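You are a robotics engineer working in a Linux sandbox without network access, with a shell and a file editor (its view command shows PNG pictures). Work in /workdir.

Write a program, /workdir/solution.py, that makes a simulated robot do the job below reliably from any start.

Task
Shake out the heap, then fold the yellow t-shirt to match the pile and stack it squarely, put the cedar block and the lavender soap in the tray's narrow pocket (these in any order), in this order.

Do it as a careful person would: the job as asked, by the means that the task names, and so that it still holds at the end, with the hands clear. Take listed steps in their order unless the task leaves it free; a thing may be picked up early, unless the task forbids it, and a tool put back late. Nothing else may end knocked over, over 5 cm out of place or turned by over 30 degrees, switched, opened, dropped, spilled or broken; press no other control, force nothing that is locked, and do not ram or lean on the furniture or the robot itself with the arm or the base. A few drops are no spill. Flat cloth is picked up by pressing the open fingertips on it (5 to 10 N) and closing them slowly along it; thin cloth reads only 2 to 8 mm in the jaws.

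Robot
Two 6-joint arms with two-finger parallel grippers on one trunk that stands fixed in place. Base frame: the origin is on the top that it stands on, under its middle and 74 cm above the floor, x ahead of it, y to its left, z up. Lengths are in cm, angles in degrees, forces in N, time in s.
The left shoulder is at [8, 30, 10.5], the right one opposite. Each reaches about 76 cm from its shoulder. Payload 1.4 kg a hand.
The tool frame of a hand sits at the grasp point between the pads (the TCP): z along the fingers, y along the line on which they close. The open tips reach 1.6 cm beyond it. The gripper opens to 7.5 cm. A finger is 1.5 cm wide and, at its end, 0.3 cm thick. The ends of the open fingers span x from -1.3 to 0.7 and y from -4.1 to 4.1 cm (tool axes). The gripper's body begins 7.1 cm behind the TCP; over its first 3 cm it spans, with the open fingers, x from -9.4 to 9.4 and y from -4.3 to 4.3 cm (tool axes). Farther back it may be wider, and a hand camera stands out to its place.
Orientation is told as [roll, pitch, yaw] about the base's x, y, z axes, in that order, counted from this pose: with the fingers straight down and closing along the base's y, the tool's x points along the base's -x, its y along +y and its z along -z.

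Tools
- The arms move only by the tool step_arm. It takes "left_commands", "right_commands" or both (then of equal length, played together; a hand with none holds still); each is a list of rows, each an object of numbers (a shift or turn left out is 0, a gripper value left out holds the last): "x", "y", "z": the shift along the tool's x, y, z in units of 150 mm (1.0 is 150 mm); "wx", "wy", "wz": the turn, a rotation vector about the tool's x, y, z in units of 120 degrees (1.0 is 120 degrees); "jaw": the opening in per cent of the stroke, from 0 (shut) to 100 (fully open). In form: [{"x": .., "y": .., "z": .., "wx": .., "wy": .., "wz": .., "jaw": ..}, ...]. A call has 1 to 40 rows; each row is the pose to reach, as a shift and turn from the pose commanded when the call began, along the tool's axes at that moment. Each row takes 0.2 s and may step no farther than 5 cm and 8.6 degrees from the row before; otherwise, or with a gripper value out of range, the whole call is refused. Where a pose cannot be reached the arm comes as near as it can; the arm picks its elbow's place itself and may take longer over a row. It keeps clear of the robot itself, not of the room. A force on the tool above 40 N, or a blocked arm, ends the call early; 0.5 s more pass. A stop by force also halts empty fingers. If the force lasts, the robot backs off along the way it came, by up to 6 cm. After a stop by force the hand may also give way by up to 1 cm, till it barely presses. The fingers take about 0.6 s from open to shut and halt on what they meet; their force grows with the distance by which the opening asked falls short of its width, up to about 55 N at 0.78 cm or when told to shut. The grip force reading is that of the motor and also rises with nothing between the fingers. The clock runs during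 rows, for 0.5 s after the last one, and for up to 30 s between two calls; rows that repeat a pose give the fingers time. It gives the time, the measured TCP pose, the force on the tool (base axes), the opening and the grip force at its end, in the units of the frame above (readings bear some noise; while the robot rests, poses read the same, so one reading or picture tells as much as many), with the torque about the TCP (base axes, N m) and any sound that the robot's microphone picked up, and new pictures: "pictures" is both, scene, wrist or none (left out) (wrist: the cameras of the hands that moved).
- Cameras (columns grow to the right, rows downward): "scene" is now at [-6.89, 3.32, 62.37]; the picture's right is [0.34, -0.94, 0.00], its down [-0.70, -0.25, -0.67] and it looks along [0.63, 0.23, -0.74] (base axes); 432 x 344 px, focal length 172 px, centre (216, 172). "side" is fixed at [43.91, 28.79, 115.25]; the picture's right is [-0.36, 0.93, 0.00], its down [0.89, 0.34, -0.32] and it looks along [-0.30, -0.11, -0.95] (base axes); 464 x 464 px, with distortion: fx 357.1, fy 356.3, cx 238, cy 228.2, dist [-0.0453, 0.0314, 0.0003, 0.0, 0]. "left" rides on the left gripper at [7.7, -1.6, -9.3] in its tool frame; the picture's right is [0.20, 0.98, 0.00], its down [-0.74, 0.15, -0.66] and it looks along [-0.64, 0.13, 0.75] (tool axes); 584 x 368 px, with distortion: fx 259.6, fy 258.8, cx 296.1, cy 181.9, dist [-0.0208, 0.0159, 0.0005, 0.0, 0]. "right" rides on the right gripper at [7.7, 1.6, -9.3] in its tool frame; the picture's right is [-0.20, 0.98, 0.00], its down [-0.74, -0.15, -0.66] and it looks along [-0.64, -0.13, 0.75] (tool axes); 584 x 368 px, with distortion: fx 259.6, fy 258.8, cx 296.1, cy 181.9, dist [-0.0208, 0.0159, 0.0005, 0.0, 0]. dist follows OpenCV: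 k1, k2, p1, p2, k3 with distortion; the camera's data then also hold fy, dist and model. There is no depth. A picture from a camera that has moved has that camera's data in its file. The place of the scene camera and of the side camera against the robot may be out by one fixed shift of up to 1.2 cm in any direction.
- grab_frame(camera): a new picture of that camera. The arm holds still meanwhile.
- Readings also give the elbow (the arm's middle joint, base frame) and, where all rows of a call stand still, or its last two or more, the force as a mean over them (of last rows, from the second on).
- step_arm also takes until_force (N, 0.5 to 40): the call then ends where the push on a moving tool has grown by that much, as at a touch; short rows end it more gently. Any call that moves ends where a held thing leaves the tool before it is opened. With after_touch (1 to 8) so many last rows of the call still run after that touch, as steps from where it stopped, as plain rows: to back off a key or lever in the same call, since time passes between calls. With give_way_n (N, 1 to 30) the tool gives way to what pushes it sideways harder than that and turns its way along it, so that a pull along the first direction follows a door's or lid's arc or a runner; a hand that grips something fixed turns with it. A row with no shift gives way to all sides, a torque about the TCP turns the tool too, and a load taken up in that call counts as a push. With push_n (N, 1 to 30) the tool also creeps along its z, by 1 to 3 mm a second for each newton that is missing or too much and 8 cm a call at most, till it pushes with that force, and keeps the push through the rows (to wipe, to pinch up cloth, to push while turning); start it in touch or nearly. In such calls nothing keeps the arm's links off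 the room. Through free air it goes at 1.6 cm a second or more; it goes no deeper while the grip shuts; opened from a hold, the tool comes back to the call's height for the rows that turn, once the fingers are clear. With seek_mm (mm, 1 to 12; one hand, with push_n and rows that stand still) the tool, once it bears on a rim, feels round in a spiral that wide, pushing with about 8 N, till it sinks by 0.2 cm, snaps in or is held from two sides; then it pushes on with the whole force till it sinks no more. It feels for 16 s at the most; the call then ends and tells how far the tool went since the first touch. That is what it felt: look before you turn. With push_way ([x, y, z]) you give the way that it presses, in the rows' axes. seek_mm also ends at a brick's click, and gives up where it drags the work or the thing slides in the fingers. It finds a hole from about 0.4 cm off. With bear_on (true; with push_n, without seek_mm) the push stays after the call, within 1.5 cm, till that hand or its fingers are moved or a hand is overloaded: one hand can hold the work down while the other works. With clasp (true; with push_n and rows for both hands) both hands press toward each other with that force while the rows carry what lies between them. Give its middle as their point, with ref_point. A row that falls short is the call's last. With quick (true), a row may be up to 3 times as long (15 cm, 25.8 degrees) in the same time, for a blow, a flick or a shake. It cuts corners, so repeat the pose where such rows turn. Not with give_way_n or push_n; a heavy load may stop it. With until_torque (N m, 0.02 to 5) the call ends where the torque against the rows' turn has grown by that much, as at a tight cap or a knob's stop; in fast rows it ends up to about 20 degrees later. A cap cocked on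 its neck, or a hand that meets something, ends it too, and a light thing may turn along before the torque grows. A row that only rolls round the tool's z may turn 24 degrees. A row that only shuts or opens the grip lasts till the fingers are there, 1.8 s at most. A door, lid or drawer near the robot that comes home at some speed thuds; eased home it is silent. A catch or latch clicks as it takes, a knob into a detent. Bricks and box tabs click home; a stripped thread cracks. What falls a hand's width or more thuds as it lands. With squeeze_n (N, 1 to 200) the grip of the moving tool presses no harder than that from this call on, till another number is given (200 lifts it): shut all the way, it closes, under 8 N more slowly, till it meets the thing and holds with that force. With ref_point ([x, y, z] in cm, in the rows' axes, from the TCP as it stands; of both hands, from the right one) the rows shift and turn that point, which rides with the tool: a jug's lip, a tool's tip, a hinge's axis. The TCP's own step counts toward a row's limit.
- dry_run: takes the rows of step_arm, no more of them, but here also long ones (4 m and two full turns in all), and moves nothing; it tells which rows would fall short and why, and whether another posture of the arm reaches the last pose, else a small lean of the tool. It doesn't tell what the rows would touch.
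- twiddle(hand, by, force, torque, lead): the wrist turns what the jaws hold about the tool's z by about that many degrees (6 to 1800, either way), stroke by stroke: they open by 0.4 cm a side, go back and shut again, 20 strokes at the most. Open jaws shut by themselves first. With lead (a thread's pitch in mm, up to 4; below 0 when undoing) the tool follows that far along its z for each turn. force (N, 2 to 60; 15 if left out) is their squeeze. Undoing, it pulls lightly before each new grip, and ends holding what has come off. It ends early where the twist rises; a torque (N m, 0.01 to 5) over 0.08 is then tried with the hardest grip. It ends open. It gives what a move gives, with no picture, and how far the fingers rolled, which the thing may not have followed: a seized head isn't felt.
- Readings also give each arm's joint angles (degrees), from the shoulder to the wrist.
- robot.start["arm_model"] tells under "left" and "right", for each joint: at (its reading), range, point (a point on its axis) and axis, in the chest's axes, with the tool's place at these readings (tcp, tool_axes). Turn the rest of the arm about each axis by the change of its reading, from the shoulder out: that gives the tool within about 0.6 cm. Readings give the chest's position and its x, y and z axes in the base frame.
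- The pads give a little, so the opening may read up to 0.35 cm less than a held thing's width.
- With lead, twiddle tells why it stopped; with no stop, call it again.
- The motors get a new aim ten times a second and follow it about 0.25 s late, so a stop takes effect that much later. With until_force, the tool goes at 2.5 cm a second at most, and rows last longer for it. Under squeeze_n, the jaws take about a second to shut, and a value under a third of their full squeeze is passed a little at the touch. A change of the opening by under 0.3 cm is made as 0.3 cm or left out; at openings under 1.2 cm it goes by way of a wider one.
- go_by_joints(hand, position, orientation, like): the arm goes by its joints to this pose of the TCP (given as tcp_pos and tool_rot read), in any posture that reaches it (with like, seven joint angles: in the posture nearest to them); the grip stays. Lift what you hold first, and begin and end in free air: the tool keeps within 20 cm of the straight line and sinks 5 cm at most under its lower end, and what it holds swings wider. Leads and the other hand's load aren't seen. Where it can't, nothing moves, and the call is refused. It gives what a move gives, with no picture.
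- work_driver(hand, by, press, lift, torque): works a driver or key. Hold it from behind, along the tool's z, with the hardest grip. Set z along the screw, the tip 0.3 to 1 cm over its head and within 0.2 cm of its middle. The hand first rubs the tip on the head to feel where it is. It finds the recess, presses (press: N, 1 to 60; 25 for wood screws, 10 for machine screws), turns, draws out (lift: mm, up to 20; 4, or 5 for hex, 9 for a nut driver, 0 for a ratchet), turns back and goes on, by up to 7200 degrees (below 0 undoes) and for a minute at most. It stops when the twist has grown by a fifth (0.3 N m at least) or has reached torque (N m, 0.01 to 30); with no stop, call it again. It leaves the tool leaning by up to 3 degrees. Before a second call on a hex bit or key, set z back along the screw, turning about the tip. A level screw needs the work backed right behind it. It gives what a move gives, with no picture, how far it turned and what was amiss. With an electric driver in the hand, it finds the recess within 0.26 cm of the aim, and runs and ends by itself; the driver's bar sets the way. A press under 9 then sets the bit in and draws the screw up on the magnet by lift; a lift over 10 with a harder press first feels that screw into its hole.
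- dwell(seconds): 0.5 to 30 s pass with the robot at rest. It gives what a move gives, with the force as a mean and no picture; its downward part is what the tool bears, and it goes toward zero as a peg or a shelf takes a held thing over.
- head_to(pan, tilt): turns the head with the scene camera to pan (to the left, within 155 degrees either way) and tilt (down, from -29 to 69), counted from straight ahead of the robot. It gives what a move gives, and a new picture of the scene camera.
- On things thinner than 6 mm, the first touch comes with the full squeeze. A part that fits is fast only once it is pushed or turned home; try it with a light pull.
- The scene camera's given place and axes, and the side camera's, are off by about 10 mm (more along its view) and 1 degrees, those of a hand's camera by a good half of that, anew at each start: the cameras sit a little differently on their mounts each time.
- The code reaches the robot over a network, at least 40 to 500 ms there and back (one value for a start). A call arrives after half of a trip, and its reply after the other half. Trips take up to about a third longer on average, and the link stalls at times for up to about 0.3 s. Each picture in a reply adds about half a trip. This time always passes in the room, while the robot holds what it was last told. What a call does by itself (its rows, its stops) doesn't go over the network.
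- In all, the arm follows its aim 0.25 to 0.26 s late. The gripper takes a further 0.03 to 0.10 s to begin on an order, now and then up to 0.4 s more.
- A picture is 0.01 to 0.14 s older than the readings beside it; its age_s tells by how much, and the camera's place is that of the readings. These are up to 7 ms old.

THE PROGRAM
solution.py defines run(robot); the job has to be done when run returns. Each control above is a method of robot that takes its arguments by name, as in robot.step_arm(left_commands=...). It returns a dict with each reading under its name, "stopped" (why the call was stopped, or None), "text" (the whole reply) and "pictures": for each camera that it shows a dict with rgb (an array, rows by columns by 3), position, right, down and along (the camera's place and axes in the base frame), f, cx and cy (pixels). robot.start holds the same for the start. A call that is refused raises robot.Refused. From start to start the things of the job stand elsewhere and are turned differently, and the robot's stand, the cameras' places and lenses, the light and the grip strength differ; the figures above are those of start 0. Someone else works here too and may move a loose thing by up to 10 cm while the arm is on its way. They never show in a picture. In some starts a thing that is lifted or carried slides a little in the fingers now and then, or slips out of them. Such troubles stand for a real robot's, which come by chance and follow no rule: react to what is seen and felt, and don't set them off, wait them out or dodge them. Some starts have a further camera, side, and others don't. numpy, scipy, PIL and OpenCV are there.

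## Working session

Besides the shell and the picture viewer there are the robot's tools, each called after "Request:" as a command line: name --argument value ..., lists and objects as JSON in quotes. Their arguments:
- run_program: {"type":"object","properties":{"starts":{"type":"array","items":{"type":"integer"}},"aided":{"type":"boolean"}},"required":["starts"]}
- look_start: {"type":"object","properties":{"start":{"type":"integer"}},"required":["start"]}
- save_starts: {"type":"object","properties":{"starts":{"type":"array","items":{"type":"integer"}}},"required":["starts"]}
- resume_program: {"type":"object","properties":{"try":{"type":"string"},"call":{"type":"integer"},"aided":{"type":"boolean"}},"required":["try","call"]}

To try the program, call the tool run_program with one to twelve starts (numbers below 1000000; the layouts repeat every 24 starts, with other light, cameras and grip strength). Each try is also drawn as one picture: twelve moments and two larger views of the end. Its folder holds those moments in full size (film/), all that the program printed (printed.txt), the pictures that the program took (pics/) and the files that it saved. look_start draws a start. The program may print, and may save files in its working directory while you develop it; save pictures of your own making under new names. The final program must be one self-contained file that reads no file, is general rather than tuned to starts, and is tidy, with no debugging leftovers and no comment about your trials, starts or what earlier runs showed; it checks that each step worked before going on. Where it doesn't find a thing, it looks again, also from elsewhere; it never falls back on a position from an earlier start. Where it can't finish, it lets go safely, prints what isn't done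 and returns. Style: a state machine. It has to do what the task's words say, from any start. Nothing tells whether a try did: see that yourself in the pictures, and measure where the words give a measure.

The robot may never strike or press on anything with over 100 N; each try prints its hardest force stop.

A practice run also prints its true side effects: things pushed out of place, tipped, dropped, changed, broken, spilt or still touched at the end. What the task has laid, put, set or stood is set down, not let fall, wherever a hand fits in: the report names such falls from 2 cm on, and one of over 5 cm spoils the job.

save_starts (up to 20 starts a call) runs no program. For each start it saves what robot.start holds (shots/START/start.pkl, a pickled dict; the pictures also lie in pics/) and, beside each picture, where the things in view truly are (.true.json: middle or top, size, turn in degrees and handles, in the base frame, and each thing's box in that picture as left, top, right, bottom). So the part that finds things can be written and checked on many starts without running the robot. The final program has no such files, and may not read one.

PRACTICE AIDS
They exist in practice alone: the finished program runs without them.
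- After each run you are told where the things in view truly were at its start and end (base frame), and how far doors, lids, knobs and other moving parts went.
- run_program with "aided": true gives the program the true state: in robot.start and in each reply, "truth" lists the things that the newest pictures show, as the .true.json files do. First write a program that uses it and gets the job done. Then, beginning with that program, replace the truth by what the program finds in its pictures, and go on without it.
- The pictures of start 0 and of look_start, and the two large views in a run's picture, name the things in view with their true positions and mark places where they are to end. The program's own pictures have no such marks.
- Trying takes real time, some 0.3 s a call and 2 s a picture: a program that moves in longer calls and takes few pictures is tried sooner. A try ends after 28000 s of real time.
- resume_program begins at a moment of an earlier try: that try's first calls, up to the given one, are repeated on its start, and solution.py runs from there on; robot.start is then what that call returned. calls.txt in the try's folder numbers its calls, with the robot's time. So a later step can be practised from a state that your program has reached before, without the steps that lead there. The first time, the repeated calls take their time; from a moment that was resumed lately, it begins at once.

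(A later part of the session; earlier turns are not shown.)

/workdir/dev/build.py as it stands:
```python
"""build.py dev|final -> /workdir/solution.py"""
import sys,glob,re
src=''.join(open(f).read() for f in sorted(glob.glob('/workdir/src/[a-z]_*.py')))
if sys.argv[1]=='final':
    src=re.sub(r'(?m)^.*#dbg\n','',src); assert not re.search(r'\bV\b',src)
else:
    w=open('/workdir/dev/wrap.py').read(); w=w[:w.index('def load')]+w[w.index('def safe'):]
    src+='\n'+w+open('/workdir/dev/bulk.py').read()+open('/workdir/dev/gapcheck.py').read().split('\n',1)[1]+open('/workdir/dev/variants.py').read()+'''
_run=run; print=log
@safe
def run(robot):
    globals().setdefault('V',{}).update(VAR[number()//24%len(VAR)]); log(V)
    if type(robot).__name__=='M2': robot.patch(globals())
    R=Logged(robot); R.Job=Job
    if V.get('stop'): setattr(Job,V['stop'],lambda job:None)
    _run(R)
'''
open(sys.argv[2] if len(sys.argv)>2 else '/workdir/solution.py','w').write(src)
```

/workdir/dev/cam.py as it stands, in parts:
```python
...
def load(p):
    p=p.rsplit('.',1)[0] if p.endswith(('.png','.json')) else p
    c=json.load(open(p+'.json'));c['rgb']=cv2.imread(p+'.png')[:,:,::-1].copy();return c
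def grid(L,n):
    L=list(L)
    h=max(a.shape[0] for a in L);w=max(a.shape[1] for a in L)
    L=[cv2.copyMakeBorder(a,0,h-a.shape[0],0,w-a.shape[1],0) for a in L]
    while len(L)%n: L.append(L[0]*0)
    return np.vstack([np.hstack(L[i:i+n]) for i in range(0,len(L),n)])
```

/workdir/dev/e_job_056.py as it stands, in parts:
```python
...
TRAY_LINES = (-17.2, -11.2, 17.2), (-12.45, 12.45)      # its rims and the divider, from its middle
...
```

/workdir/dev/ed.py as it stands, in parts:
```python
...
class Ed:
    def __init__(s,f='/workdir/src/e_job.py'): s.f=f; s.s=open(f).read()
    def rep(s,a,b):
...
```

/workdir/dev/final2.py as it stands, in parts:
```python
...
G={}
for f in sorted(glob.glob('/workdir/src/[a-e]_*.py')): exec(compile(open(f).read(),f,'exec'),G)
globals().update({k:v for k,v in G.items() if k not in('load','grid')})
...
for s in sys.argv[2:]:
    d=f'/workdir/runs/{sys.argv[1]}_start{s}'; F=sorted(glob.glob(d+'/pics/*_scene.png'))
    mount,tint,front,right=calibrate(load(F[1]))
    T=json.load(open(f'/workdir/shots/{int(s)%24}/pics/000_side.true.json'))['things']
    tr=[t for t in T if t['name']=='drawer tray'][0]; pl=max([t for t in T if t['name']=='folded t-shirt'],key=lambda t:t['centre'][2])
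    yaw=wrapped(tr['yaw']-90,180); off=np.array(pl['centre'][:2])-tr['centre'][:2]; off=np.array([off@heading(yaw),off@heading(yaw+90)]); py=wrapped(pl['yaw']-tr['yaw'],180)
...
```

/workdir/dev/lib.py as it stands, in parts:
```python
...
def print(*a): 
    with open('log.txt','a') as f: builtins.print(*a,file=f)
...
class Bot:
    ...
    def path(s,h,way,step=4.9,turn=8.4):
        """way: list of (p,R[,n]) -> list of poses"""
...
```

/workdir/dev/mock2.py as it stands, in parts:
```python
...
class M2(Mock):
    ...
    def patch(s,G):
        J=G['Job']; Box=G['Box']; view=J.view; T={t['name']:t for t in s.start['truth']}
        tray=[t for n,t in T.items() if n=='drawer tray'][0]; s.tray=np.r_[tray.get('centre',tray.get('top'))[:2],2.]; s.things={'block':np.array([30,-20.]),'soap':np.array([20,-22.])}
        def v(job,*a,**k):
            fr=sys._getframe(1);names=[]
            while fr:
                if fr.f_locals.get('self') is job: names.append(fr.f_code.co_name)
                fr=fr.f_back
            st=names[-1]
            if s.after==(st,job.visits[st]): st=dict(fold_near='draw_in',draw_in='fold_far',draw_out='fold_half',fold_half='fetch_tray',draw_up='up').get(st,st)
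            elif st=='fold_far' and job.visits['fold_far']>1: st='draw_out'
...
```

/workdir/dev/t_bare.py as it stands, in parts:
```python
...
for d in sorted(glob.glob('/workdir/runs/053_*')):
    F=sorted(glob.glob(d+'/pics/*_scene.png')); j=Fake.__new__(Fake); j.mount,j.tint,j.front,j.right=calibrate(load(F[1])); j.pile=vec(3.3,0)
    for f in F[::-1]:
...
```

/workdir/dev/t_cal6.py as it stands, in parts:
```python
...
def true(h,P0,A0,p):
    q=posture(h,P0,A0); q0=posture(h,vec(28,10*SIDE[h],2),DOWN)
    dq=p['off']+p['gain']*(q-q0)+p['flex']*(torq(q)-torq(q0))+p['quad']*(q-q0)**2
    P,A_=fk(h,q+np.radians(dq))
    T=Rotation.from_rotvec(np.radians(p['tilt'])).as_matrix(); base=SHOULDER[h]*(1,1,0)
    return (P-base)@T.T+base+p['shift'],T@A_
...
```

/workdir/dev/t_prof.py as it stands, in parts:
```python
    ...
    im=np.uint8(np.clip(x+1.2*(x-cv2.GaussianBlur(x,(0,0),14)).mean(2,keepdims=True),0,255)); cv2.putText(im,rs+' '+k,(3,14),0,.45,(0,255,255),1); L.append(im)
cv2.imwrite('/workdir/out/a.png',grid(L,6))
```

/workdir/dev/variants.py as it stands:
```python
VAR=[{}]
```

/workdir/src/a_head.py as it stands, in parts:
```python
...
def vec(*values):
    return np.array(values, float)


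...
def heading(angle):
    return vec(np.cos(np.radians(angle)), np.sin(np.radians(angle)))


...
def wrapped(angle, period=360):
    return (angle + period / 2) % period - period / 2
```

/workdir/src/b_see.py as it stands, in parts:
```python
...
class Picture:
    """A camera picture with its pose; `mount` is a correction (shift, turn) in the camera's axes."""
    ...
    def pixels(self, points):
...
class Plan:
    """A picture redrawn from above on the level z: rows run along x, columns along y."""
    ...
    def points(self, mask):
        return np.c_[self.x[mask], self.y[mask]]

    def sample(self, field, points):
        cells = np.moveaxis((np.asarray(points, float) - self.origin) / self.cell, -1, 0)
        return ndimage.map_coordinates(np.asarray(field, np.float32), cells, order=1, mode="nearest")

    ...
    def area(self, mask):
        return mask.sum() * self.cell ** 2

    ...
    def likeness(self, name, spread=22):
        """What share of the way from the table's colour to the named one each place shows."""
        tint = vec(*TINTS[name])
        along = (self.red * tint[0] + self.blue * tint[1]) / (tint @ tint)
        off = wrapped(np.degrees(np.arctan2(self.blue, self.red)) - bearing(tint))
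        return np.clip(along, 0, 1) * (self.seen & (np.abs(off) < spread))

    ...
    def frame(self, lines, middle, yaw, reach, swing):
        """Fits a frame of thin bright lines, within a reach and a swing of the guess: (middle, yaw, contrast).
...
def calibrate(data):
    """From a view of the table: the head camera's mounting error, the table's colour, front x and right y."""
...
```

```bash
cd /workdir/dev; cat > seq.py <<'E'
"""seq.py RUN starts.. -> out/a.png : the head's views from the half fold to the stack, from above"""
import sys,glob,os,json
from cam import load,grid
G={}
for f in sorted(glob.glob('/workdir/src/[a-e]_*.py')): exec(compile(open(f).read(),f,'exec'),G)
globals().update({k:v for k,v in G.items() if k not in('load','grid')})
R=[];S=6
for s in sys.argv[2:]:
    d=f'/workdir/runs/{sys.argv[1]}_start{s}'; F=sorted(glob.glob(d+'/pics/*_scene.png'))
    mount,tint,front,right=calibrate(load(F[1]))
    last=None
    for i,f in list(enumerate(F))[::-1]:
        c=load(f)
        if abs(c['along'][1])>0.1: continue
        pic=Picture(c,mount); p=Plan(pic,(-4,55),(-35,48),2.6,tint)
        if p.area(p.likeness('shirt')[p.y<15]>0.5)>200: last=i; break
    N=int(os.environ.get('N',6)); L=[]
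    sel=[f for f in F[:last+1] if abs(load(f)['along'][1])<0.1][-N:]
    for f in sel:
        c=load(f); pic=Picture(c,mount)
        p=Plan(pic,(-4,55),(-45,48),3,tint); m=p.likeness('shirt')>0.5; q=p.points(m).mean(0)
        a=np.arange(16,-16,-1/S)+q[0]; b=np.arange(19,-19,-1/S)+q[1]; B,A=np.meshgrid(b,a)
        uv=pic.pixels(np.dstack([A,B,0*A+3])).astype(np.float32)
        im=cv2.remap(np.ascontiguousarray(c['rgb'][:,:,::-1]),uv[...,0],uv[...,1],cv2.INTER_CUBIC)
        x=im.astype(np.float32); im=np.uint8(np.clip(x+0.8*(x-cv2.GaussianBlur(x,(0,0),10)).mean(2,keepdims=True),0,255))
        cv2.putText(im,s+' '+os.path.basename(f)[:3],(3,14),0,.45,(0,0,255),1); L.append(im[:32*S,:38*S])
    R.append(np.hstack(L))
if os.path.exists('/workdir/out/a.png'): os.remove('/workdir/out/a.png')
cv2.imwrite('/workdir/out/a.png',np.vstack(R))
E
python3 seq.py 056 2047 2057 2059 2056 2043 2050
```

```text
(no output)
```

View /workdir/out/a.png

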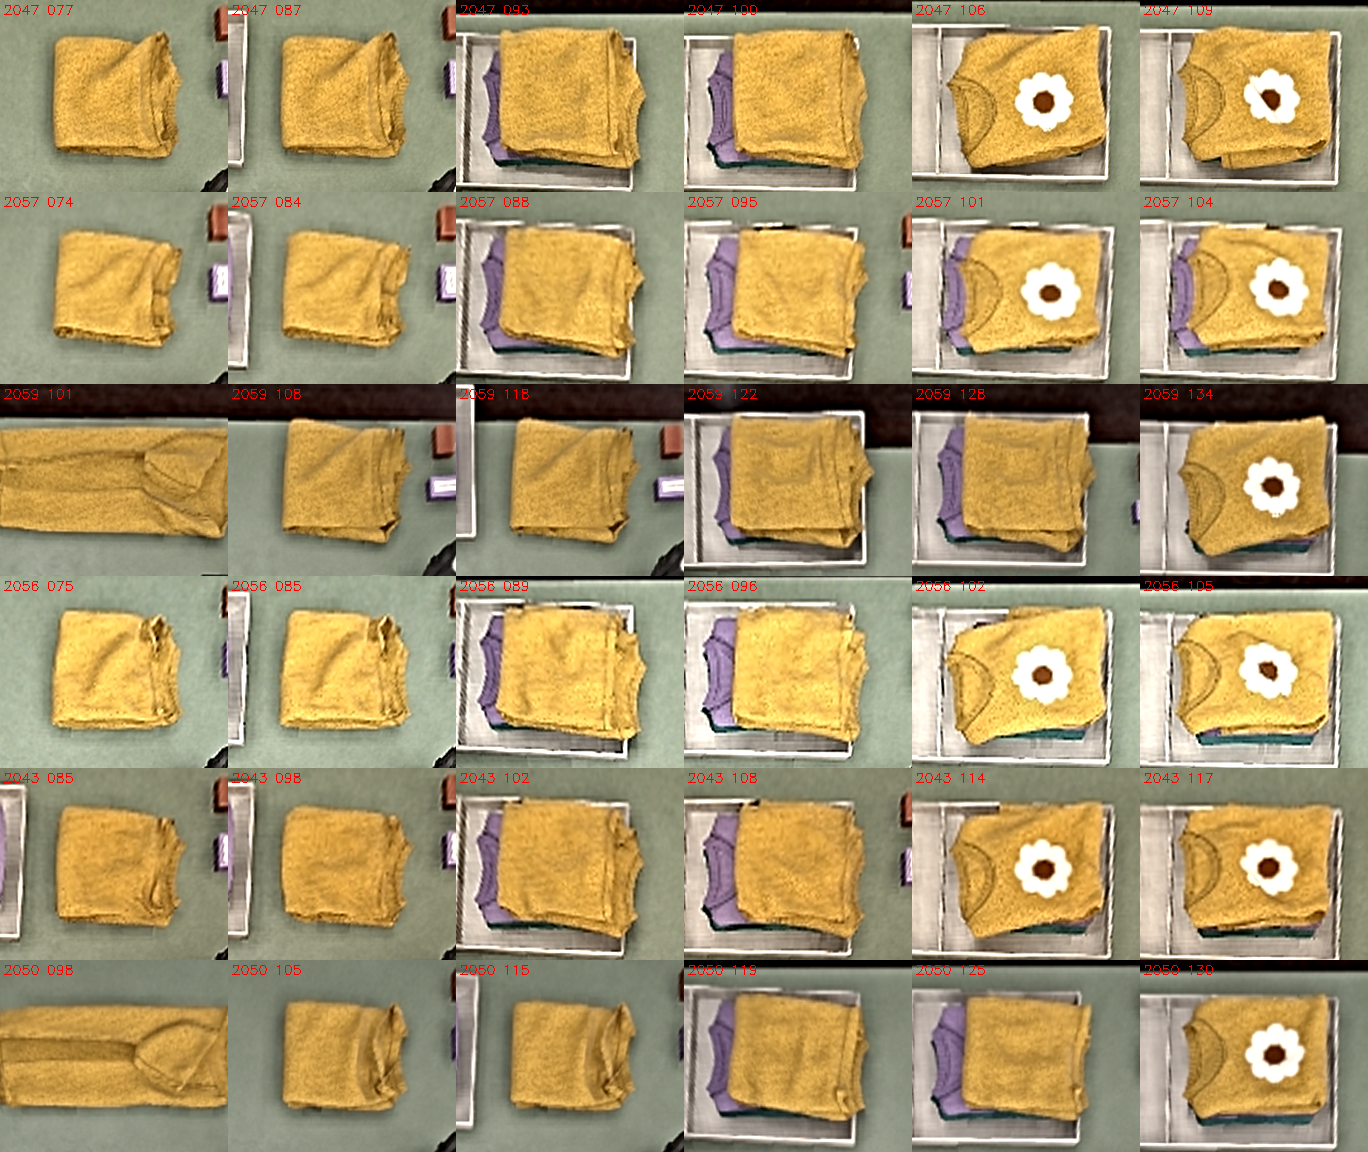

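```bash
cd /workdir/dev; cat > skew.py <<'E'
"""skew.py RUN.. : the stack's edges before the roll-over, right after it and at the end, from the pile's true outline"""
import sys,glob,os,json
from cam import load,grid
from multiprocessing import Pool
G={}
for f in sorted(glob.glob('/workdir/src/[a-e]_*.py')): exec(compile(open(f).read(),f,'exec'),G)
globals().update({k:v for k,v in G.items() if k not in('load','grid')})
S=6
def one(d):
    s=d.split('start')[1]; F=sorted(glob.glob(d+'/pics/*_scene.png'))
    mount,tint,front,right=calibrate(load(F[1]))
    T=json.load(open(f'/workdir/shots/{int(s)%24}/pics/000_side.true.json'))['things']
    tr=[t for t in T if t['name']=='drawer tray'][0]; pl=max([t for t in T if t['name']=='folded t-shirt'],key=lambda t:t['centre'][2])
    yaw=wrapped(tr['yaw']-90,180); off=np.array(pl['centre'][:2])-tr['centre'][:2]; off=np.array([off@heading(yaw),off@heading(yaw+90)]); py=wrapped(pl['yaw']-tr['yaw'],180)
    out=[]
    for f in F[::-1]:
        c=load(f)
        if abs(c['along'][1])>0.1: continue
        pic=Picture(c,mount); p=Plan(pic,(-4,55),(-35,48),2.6,tint)
        if p.area(p.likeness('shirt')[p.y<15]>0.5)<200: continue
        t=p.frame(TRAY_LINES,vec(28,-5),-94,5,14)
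        a=np.arange(-14,20,1/S); b=np.arange(14,-14,-1/S); A,B=np.meshgrid(a,b)
        P=t.middle+A[...,None]*heading(t.yaw)+B[...,None]*heading(t.yaw+90)
        uv=pic.pixels(np.dstack([P,0*A+5.6])).astype(np.float32)
        im=cv2.remap(np.ascontiguousarray(c['rgb'][:,:,::-1]),uv[...,0],uv[...,1],cv2.INTER_CUBIC)
        p=Plan(pic,(-4,55),(-35,48),5.6,tint); m=p.sample((p.likeness('shirt')>np.where((p.rgb[...,1]>240)&(p.rgb[...,2]<225),.2,.5)),P)>0.5
        n,lab,st,_=cv2.connectedComponentsWithStats(m.astype(np.uint8)); m0=lab==1+st[1:,4].argmax(); m=ndimage.binary_fill_holes(m0)
        up=(m&~m0).sum()/S**2>20
        Q=np.c_[A[m],B[m]]-off; u=Q@heading(py); v=Q@heading(py+90); q=lambda x:np.quantile(x,(.005,.995))
        lo,hi=q(u)
        e=np.r_[lo,hi,np.concatenate([q(v[np.abs(u-at)<0.6]) for at in (lo+3.5,(lo+hi)/2,hi-2.5)])]
        x=im.astype(np.float32); im=np.uint8(np.clip(x+0.8*(x-cv2.GaussianBlur(x,(0,0),10)).mean(2,keepdims=True),0,255))
        box=np.array([off+a*11.45*heading(py)+b*9.45*heading(py+90) for a,b in((1,1),(1,-1),(-1,-1),(-1,1))])
        cv2.polylines(im,[np.int32(np.c_[(box[:,0]+14)*S,(14-box[:,1])*S])],True,(0,0,255),1); cv2.putText(im,s,(3,14),0,.5,(255,0,0),1)
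        out.append((e,im,t.yaw))
        if not up: break
    return s,front,py,out[::-1]
D=[d for r in sys.argv[1:] for d in sorted(glob.glob(f'/workdir/runs/{r}_start*'))]
R=Pool(4).map(one,D)
f=lambda e:' '.join('%5.1f'%x for x in e)
E=[];L=[]
for s,front,py,o in R:
    if len(o)<2: print(s,'?'); continue
    mid=lambda e:np.r_[e[:2],e[2::2]/2+e[3::2]/2,e[3::2]-e[2::2]]
    print(s,'%3.0f %4.1f'%(front,py),'pre',f(mid(o[0][0])),'| roll',f(mid(o[1][0])),'| n',len(o)-2); E.append(np.r_[mid(o[0][0]),mid(o[1][0])]); L.append(o[1][1])
E=np.array(E); print('mean',f(E.mean(0))); print('sd  ',f(E.std(0)))
import pickle; pickle.dump(E,open('skew.pkl','wb'))
if os.path.exists('/workdir/out/a.png'): os.remove('/workdir/out/a.png')
cv2.imwrite('/workdir/out/a.png',grid(L,6))
E
time python3 skew.py 053 056; diff e_job_053.py e_job_056.py | grep -n -i -E "drift|ROLL|^. +\(" 
```

```text
2018  37  1.0 pre  -6.1  14.2  -0.2  -0.5  -1.1  19.5  19.5  20.7 | roll -11.1  11.0  -1.9  -0.7   1.1  20.0  19.3  20.8 | n 1
2020  47  0.0 pre  -6.4  13.8   0.6   0.2  -0.4  18.2  19.2  19.5 | roll -10.2  11.6  -1.4  -0.9   0.1  20.2  19.5  19.0 | n 1
2021  47  0.0 pre  -6.2  13.4   0.5   0.3  -0.2  17.7  17.8  18.8 | roll -10.7  11.8   0.0   0.1   1.3  18.7  18.5  18.4 | n 0
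2022  42  0.0 pre  -6.2  13.1   0.3   0.1  -0.7  17.9  18.5  18.8 | roll -10.4  11.8  -0.6   0.5   1.5  19.5  18.9  19.3 | n 0
2024  52  1.0 pre  -7.1  13.1   0.9   0.9   0.2  17.5  18.3  18.8 | roll -10.8  11.2   1.5   0.7   1.2  18.8  20.5  17.8 | n 0
2027  52  1.0 pre  -5.6  14.3   0.2  -0.1  -0.8  17.5  18.2  19.3 | roll -11.4  10.6  -1.5  -1.0  -0.2  19.3  19.2  17.9 | n 1
2028  52  1.0 pre  -7.3  12.9  -0.4  -0.5  -1.2  18.3  19.0  19.8 | roll  -9.8  12.0  -0.5  -0.4   0.2  19.7  18.7  18.3 | n 0
2034  47  1.0 pre  -6.0  13.6   0.1  -0.3  -1.4  19.0  20.2  20.8 | roll -11.1  11.9  -0.6   0.7   1.3  20.8  19.7  19.5 | n 0
2036  47  1.0 pre  -6.8  13.8  -0.1  -0.6  -1.5  18.5  19.6  19.8 | roll -10.0  11.9  -2.4  -1.0   0.2  20.3  19.7  18.8 | n 1
2037  47  1.0 pre  -5.6  13.6   0.6  -0.1  -1.3  20.8  20.7  20.1 | roll -11.5  12.3  -0.1   0.5   1.0  19.3  20.5  19.5 | n 0
2038  47  0.0 pre  -5.8  14.0   0.0  -0.1  -0.8  17.5  18.8  20.2 | roll -10.6  11.4  -1.3   0.1   1.2  19.8  17.7  16.9 | n 0
2039  47  1.0 pre  -6.3  13.4  -0.0  -0.6  -1.7  18.0  18.9  19.3 | roll -10.8  11.2  -1.2  -0.5  -0.1  20.2  18.5  17.3 | n 0
2040  52  1.0 pre  -6.9  12.8  -0.1   0.0  -0.4  17.7  18.5  18.7 | roll -10.0  11.2  -0.3  -0.5   0.6  19.7  18.5  17.8 | n 0
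2041  52  1.0 pre  -6.3  14.0   0.7   0.4  -0.9  17.1  18.7  19.0 | roll -11.7  10.7  -1.1   0.1   0.5  19.0  17.8  17.3 | n 0
2043  52  1.0 pre  -5.2  14.4   0.3  -0.1  -1.6  18.8  19.5  20.2 | roll -11.7  11.2  -1.5   0.1   1.1  19.3  19.2  18.2 | n 1
2047  47  1.0 pre  -6.4  13.8   1.0   0.8   0.2  19.3  20.8  21.9 | roll -11.4  12.0  -2.5  -1.5   0.2  20.2  20.3  19.5 | n 1
2049  52  1.0 pre  -6.6  13.5   0.3  -0.1  -0.6  17.8  18.0  18.5 | roll -11.0  11.4  -1.0   0.0   1.1  18.8  17.8  17.8 | n 0
2050  47  1.0 pre  -5.6  14.1   0.3  -0.4  -1.3  17.5  18.2  18.5 | roll -11.0  11.0   0.2   0.6   0.6  18.2  18.0  18.2 | n 0
2053  52  1.0 pre  -5.6  14.6   0.4  -0.0  -0.9  17.8  18.5  19.0 | roll -12.0  10.7   0.5   1.7   1.8  18.3  18.2  18.3 | n 0
2054  52  1.0 pre  -7.1  13.3  -0.0  -0.6  -1.4  17.3  19.2  19.8 | roll -11.5  10.7   0.5   0.6   0.8  19.1  18.3  17.5 | n 0
2055  47  0.0 pre  -6.1  13.4  -0.2  -0.2  -0.9  18.8  19.0  19.3 | roll -10.4  11.4   0.2   0.6   1.4  19.8  19.0  18.4 | n 0
2056  47  1.0 pre  -5.7  14.8  -0.5  -0.8  -2.0  18.7  19.3  19.8 | roll -12.1  11.8  -1.8   0.8   1.1  18.5  19.7  18.3 | n 1
2057  52  0.0 pre  -5.7  14.1   0.6  -0.1  -1.1  17.7  18.3  19.0 | roll -10.1  10.9  -1.1  -0.2  -0.1  19.7  18.7  17.5 | n 1
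2059  37  1.0 pre  -6.5  13.4  -0.1  -0.7  -1.1  18.8  19.2  19.8 | roll -10.7  11.6  -0.5   1.0   1.9  20.3  20.0  19.5 | n 0
mean  -6.2  13.7   0.2  -0.1  -1.0  18.2  19.0  19.6 -10.9  11.4  -0.8   0.1   0.8  19.5  19.0  18.4
sd     0.5   0.5   0.4   0.4   0.5   0.8   0.8   0.8   0.6   0.5   1.0   0.8   0.6   0.7   0.8   0.9
43:<         drift = sides(collar + 5, collar + 12).mean() - sides(hem - 5, hem).mean() + 0.3
45:>         drift = sides(collar + 5, collar + 12).mean() - sides(hem - 5, hem).mean() + 0.5
real	0m20.825s
user	0m36.087s
sys	0m1.440s
```

View /workdir/out/a.png

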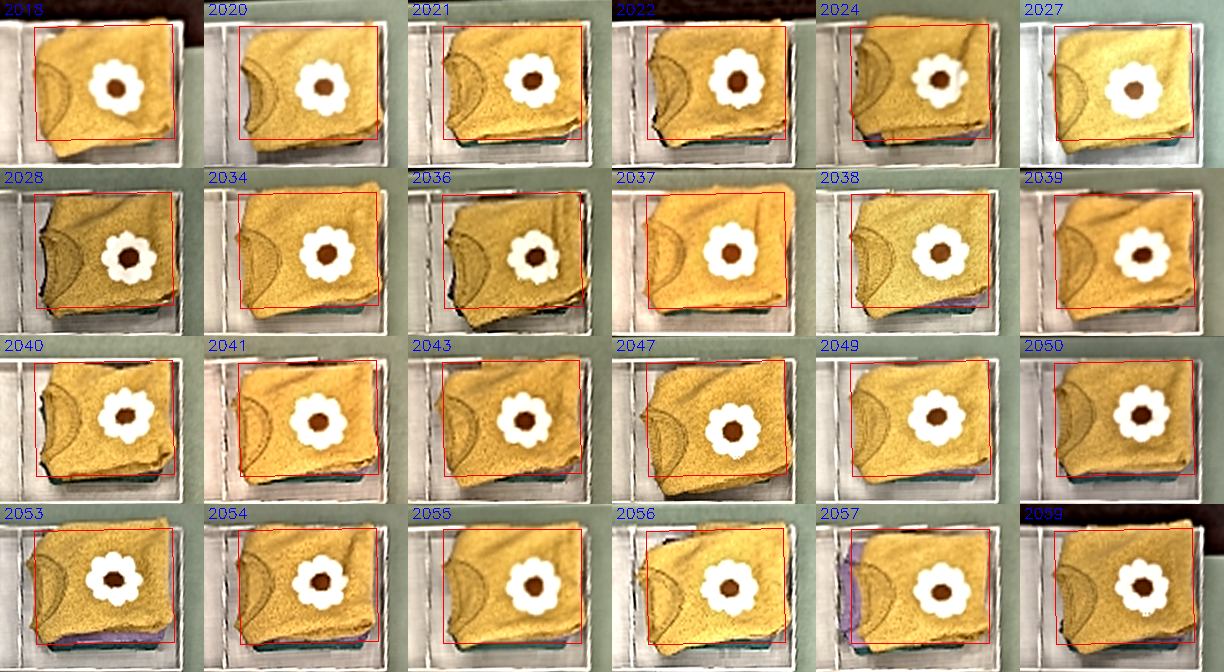

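```bash
cd /workdir/dev; python3 - <<'E'
import pickle,numpy as np
E=pickle.load(open('skew.pkl','rb'))
n='lo hi m_fold m_mid m_loose w_fold w_mid w_loose'.split()
for j,t in ((10,'collar across'),(12,'fold across'),(8,'collar along')):
    print(t,{k:round(np.corrcoef(E[:,i],E[:,j])[0,1],2) for i,k in enumerate(n)})
sh=E[:,12]-E[:,10]
print('shear',sh.mean().round(2),sh.std().round(2),{k:round(np.corrcoef(E[:,i],sh)[0,1],2) for i,k in enumerate(n)}, np.corrcoef(E[:,4]-E[:,2],sh)[0,1])
E
for f in e_job_040.py e_job_044.py e_job_048.py e_job_051.py e_job_052.py; do echo $f; grep -A7 '^ROLL_OVER' $f | cut -c1-70; done; ls ../runs | cut -d_ -f1 | uniq -c | tail -14 | tr '\n' ' '
```

```text
collar across {'lo': np.float64(-0.21), 'hi': np.float64(-0.44), 'm_fold': np.float64(0.16), 'm_mid': np.float64(0.2), 'm_loose': np.float64(0.22), 'w_fold': np.float64(-0.26), 'w_mid': np.float64(-0.39), 'w_loose': np.float64(-0.52)}
fold across {'lo': np.float64(0.13), 'hi': np.float64(-0.01), 'm_fold': np.float64(-0.1), 'm_mid': np.float64(-0.05), 'm_loose': np.float64(0.03), 'w_fold': np.float64(0.18), 'w_mid': np.float64(-0.01), 'w_loose': np.float64(-0.03)}
collar along {'lo': np.float64(-0.49), 'hi': np.float64(-0.62), 'm_fold': np.float64(-0.16), 'm_mid': np.float64(-0.03), 'm_loose': np.float64(0.24), 'w_fold': np.float64(-0.14), 'w_mid': np.float64(-0.22), 'w_loose': np.float64(-0.23)}
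shear 1.6 0.87 {'lo': np.float64(0.32), 'hi': np.float64(0.47), 'm_fold': np.float64(-0.24), 'm_mid': np.float64(-0.25), 'm_loose': np.float64(-0.22), 'w_fold': np.float64(0.41), 'w_mid': np.float64(0.42), 'w_loose': np.float64(0.54)} -0.06191910487079691
e_job_040.py
ROLL_OVER = ((-14, 3.8, (3, -18, -18), (6, 28, 16)),
             (-25, 8, (0, -10, -24), (0, 30, 30)),
             (-26.5, 12, (0, 0, -28), (0, 30, 30)),
             (-20, 12.5, (0, -8, -30), (0, 30, 20)),
             (-12, 11.5, (0, -10, -30), (0, 30, 15)),
             (0, 8, (-12, 0, -30), (-3, 23, 8)),
             (9.1, 4.2, (-20, 8, -30), (-8, 11, 4)))

e_job_044.py
ROLL_OVER = ((-14, -0.7, 3.8, (3, -18, -18), (6, 28, 16)),
             (-25, -1.0, 8, (0, -10, -24), (0, 30, 30)),
             (-26.5, -1.0, 12, (0, 0, -28), (0, 30, 30)),
             (-20, -0.8, 12.5, (0, -8, -30), (0, 30, 20)),
             (-12, -0.6, 11.5, (0, -10, -30), (0, 30, 15)),
             (0, -0.4, 8, (-12, 0, -30), (-3, 23, 8)),
             (9.1, -0.4, 4.2, (-20, 8, -30), (-8, 11, 4)))

e_job_048.py
ROLL_OVER = ((-14, -0.8, 3.8, 0, (3, -18, -18), (6, 28, 16)),
             (-25, -1.3, 8, 0, (0, -10, -24), (0, 30, 30)),
             (-26.5, -1.3, 12, 0, (0, 0, -28), (0, 30, 30)),
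             (-20, -1.0, 12.5, 1, (0, -8, -30), (0, 30, 20)),
             (-12, -0.7, 11.5, 2, (0, -10, -30), (0, 30, 15)),
             (0, -0.3, 8, 4, (-13, 0, -30), (-5, 23, 8)),
             (8.9, -0.1, 4.2, 5, (-22, 8, -30), (-11, 11, 4)))

e_job_051.py
ROLL_OVER = ((-14, -0.5, 3.8, 0, (3, -18, -18), (6, 28, 16)),
             (-25, -0.9, 8, 0, (0, -10, -24), (0, 30, 30)),
             (-26.5, -0.9, 12, 0, (0, 0, -28), (0, 30, 30)),
             (-20, -0.7, 12.5, 1, (0, -8, -30), (0, 30, 20)),
             (-12, -0.5, 11.5, 2, (0, -10, -30), (0, 30, 15)),
             (0, -0.2, 8, 3, (-12, 0, -30), (-4, 23, 8)),
             (8.7, 0, 4.2, 4, (-21, 8, -30), (-10, 11, 4)))

e_job_052.py
ROLL_OVER = ((-14, -0.5, 3.8, 0, (3, -18, -18), (6, 28, 16)),
             (-25, -0.9, 8, 0, (0, -10, -24), (0, 30, 30)),
             (-26.5, -0.9, 12, 0, (0, 0, -28), (0, 30, 30)),
             (-20, -0.7, 12.5, 1, (0, -8, -30), (0, 30, 20)),
             (-12, -0.5, 11.5, 2, (0, -10, -30), (0, 30, 15)),
             (0, -0.2, 8, 3, (-12, 0, -30), (-4, 23, 8)),
             (8.7, 0, 4.2, 4, (-21, 8, -30), (-10, 11, 4)))

      1 042       3 043      12 044      12 046       2 047      12 048       4 049      12 050      12 051      12 052      12 053      12 054      12 055      12 056 
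```

```bash
cd /workdir/dev; for r in 040 044 046 048 050 051 052; do echo "== $r $(grep -A7 '^ROLL_OVER' $(ls -d ../runs/${r}_start* | head -1)/solution.py | sed -E 's/\(([^(]*), \(.*/\1/; s/ROLL_OVER = \(//' | tr -s ' ' | tr '\n' '|')"; timeout 100 python3 skew.py $r 2>&1 | tail -2; done
```

```text
== 040 
                                           ^
TypeError: 'numpy.float64' object is not iterable
== 044 -14, -0.7, 3.8| -25, -1.0, 8| -26.5, -1.0, 12| -20, -0.8, 12.5| -12, -0.6, 11.5| 0, -0.4, 8| 9.1, -0.4, 4.2||
mean  -7.0  13.1   0.6   0.1  -0.5  18.0  18.8  19.7 -10.8  12.6   0.2   0.4   0.4  17.6  19.1  17.8
sd     0.6   0.5   0.4   0.4   0.8   0.9   1.1   1.0   0.8   0.7   1.1   0.8   0.7   1.6   0.8   0.9
== 046 -14, -0.7, 3.8| -25, -1.0, 8| -26.5, -1.0, 12| -20, -0.8, 12.5| -12, -0.6, 11.5| 0, -0.4, 8| 9.1, -0.4, 4.2||
mean  -6.6  13.4   0.6   0.4  -0.2  18.1  18.6  19.2 -11.0  11.6   0.9   0.5   0.2  18.7  19.3  18.1
sd     0.5   0.5   0.5   0.6   0.8   0.8   0.9   0.9   0.6   0.2   0.7   0.7   0.5   1.2   1.0   0.7
== 048 -14, -0.8, 3.8, 0| -25, -1.3, 8, 0| -26.5, -1.3, 12, 0| -20, -1.0, 12.5, 1| -12, -0.7, 11.5, 2| 0, -0.3, 8, 4| 8.9, -0.1, 4.2, 5||
mean  -6.5  13.5   0.4   0.2  -0.4  18.5  19.0  19.7 -11.0  11.4   0.3   0.2   0.6  19.0  19.3  18.6
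sd     0.8   0.7   0.5   0.5   0.8   0.7   0.8   1.0   0.6   0.3   0.8   0.6   0.4   0.7   0.7   0.8
== 050 -14, -0.8, 3.8, 0| -25, -1.3, 8, 0| -26.5, -1.3, 12, 0| -20, -1.0, 12.5, 1| -12, -0.7, 11.5, 2| 0, -0.3, 8, 4| 8.9, -0.1, 4.2, 5||
mean  -6.6  13.5   0.3  -0.3  -1.1  18.6  19.2  19.2 -10.6  11.6  -0.3  -0.2   0.6  19.8  20.2  19.1
sd     0.6   0.4   0.5   0.5   0.6   1.5   1.2   0.9   0.8   0.5   1.1   0.7   0.5   1.4   1.1   1.2
== 051 -14, -0.5, 3.8, 0| -25, -0.9, 8, 0| -26.5, -0.9, 12, 0| -20, -0.7, 12.5, 1| -12, -0.5, 11.5, 2| 0, -0.2, 8, 3| 8.7, 0, 4.2, 4||
mean  -6.2  13.6   0.4   0.0  -0.7  18.1  19.0  19.7 -11.1  11.2  -0.0   0.3   0.8  19.7  19.6  18.7
sd     1.3   0.8   0.5   0.7   0.7   1.2   0.5   0.7   0.4   0.4   0.9   0.6   0.4   1.0   0.8   0.9
== 052 -14, -0.5, 3.8, 0| -25, -0.9, 8, 0| -26.5, -0.9, 12, 0| -20, -0.7, 12.5, 1| -12, -0.5, 11.5, 2| 0, -0.2, 8, 3| 8.7, 0, 4.2, 4||
mean  -6.5  13.5   0.3  -0.1  -0.9  18.0  18.8  19.1 -10.9  11.3  -0.3   0.0   0.7  19.1  18.9  18.3
sd     0.8   0.5   0.3   0.2   0.3   0.6   0.8   0.7   0.4   0.3   1.1   0.7   0.5   0.9   1.1   0.6
```

```bash
cd /workdir; python3 - <<'E'
p='src/e_job.py'; s=open(p).read()
for a,b in (("((-14, -0.5, 3.8,","((-14, -0.3, 3.8,"),("(-25, -0.9, 8,","(-25, -0.6, 8,"),("(-26.5, -0.9, 12,","(-26.5, -0.6, 12,"),
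            ("(-20, -0.7, 12.5,","(-20, -0.5, 12.5,"),("(0, -0.2, 8, 3,","(0, -0.5, 8, 3,"),("(8.7, 0, 4.2, 4,","(8.7, -0.6, 4.2, 4,")):
    assert s.count(a)==1,a; s=s.replace(a,b)
open(p,'w').write(s)
E
cd dev; python3 build.py final; diff sol_056.py ../solution.py; cp ../solution.py sol_057.py; cp ../src/e_job.py e_job_057.py; python3 -m py_compile ../solution.py && echo ok; ls ../runs | grep -c 'start30[0-9][0-9]$'
```

```text
657,660c657,660
< ROLL_OVER = ((-14, -0.5, 3.8, 0, (3, -18, -18), (6, 28, 16)),
<              (-25, -0.9, 8, 0, (0, -10, -24), (0, 30, 30)),
<              (-26.5, -0.9, 12, 0, (0, 0, -28), (0, 30, 30)),
<              (-20, -0.7, 12.5, 1, (0, -8, -30), (0, 30, 20)),
---
> ROLL_OVER = ((-14, -0.3, 3.8, 0, (3, -18, -18), (6, 28, 16)),
>              (-25, -0.6, 8, 0, (0, -10, -24), (0, 30, 30)),
>              (-26.5, -0.6, 12, 0, (0, 0, -28), (0, 30, 30)),
>              (-20, -0.5, 12.5, 1, (0, -8, -30), (0, 30, 20)),
662,663c662,663
<              (0, -0.2, 8, 3, (-12, 0, -30), (-4, 23, 8)),
<              (8.7, 0, 4.2, 4, (-21, 8, -30), (-10, 11, 4)))
---
>              (0, -0.5, 8, 3, (-12, 0, -30), (-4, 23, 8)),
>              (8.7, -0.6, 4.2, 4, (-21, 8, -30), (-10, 11, 4)))
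ok
0
```

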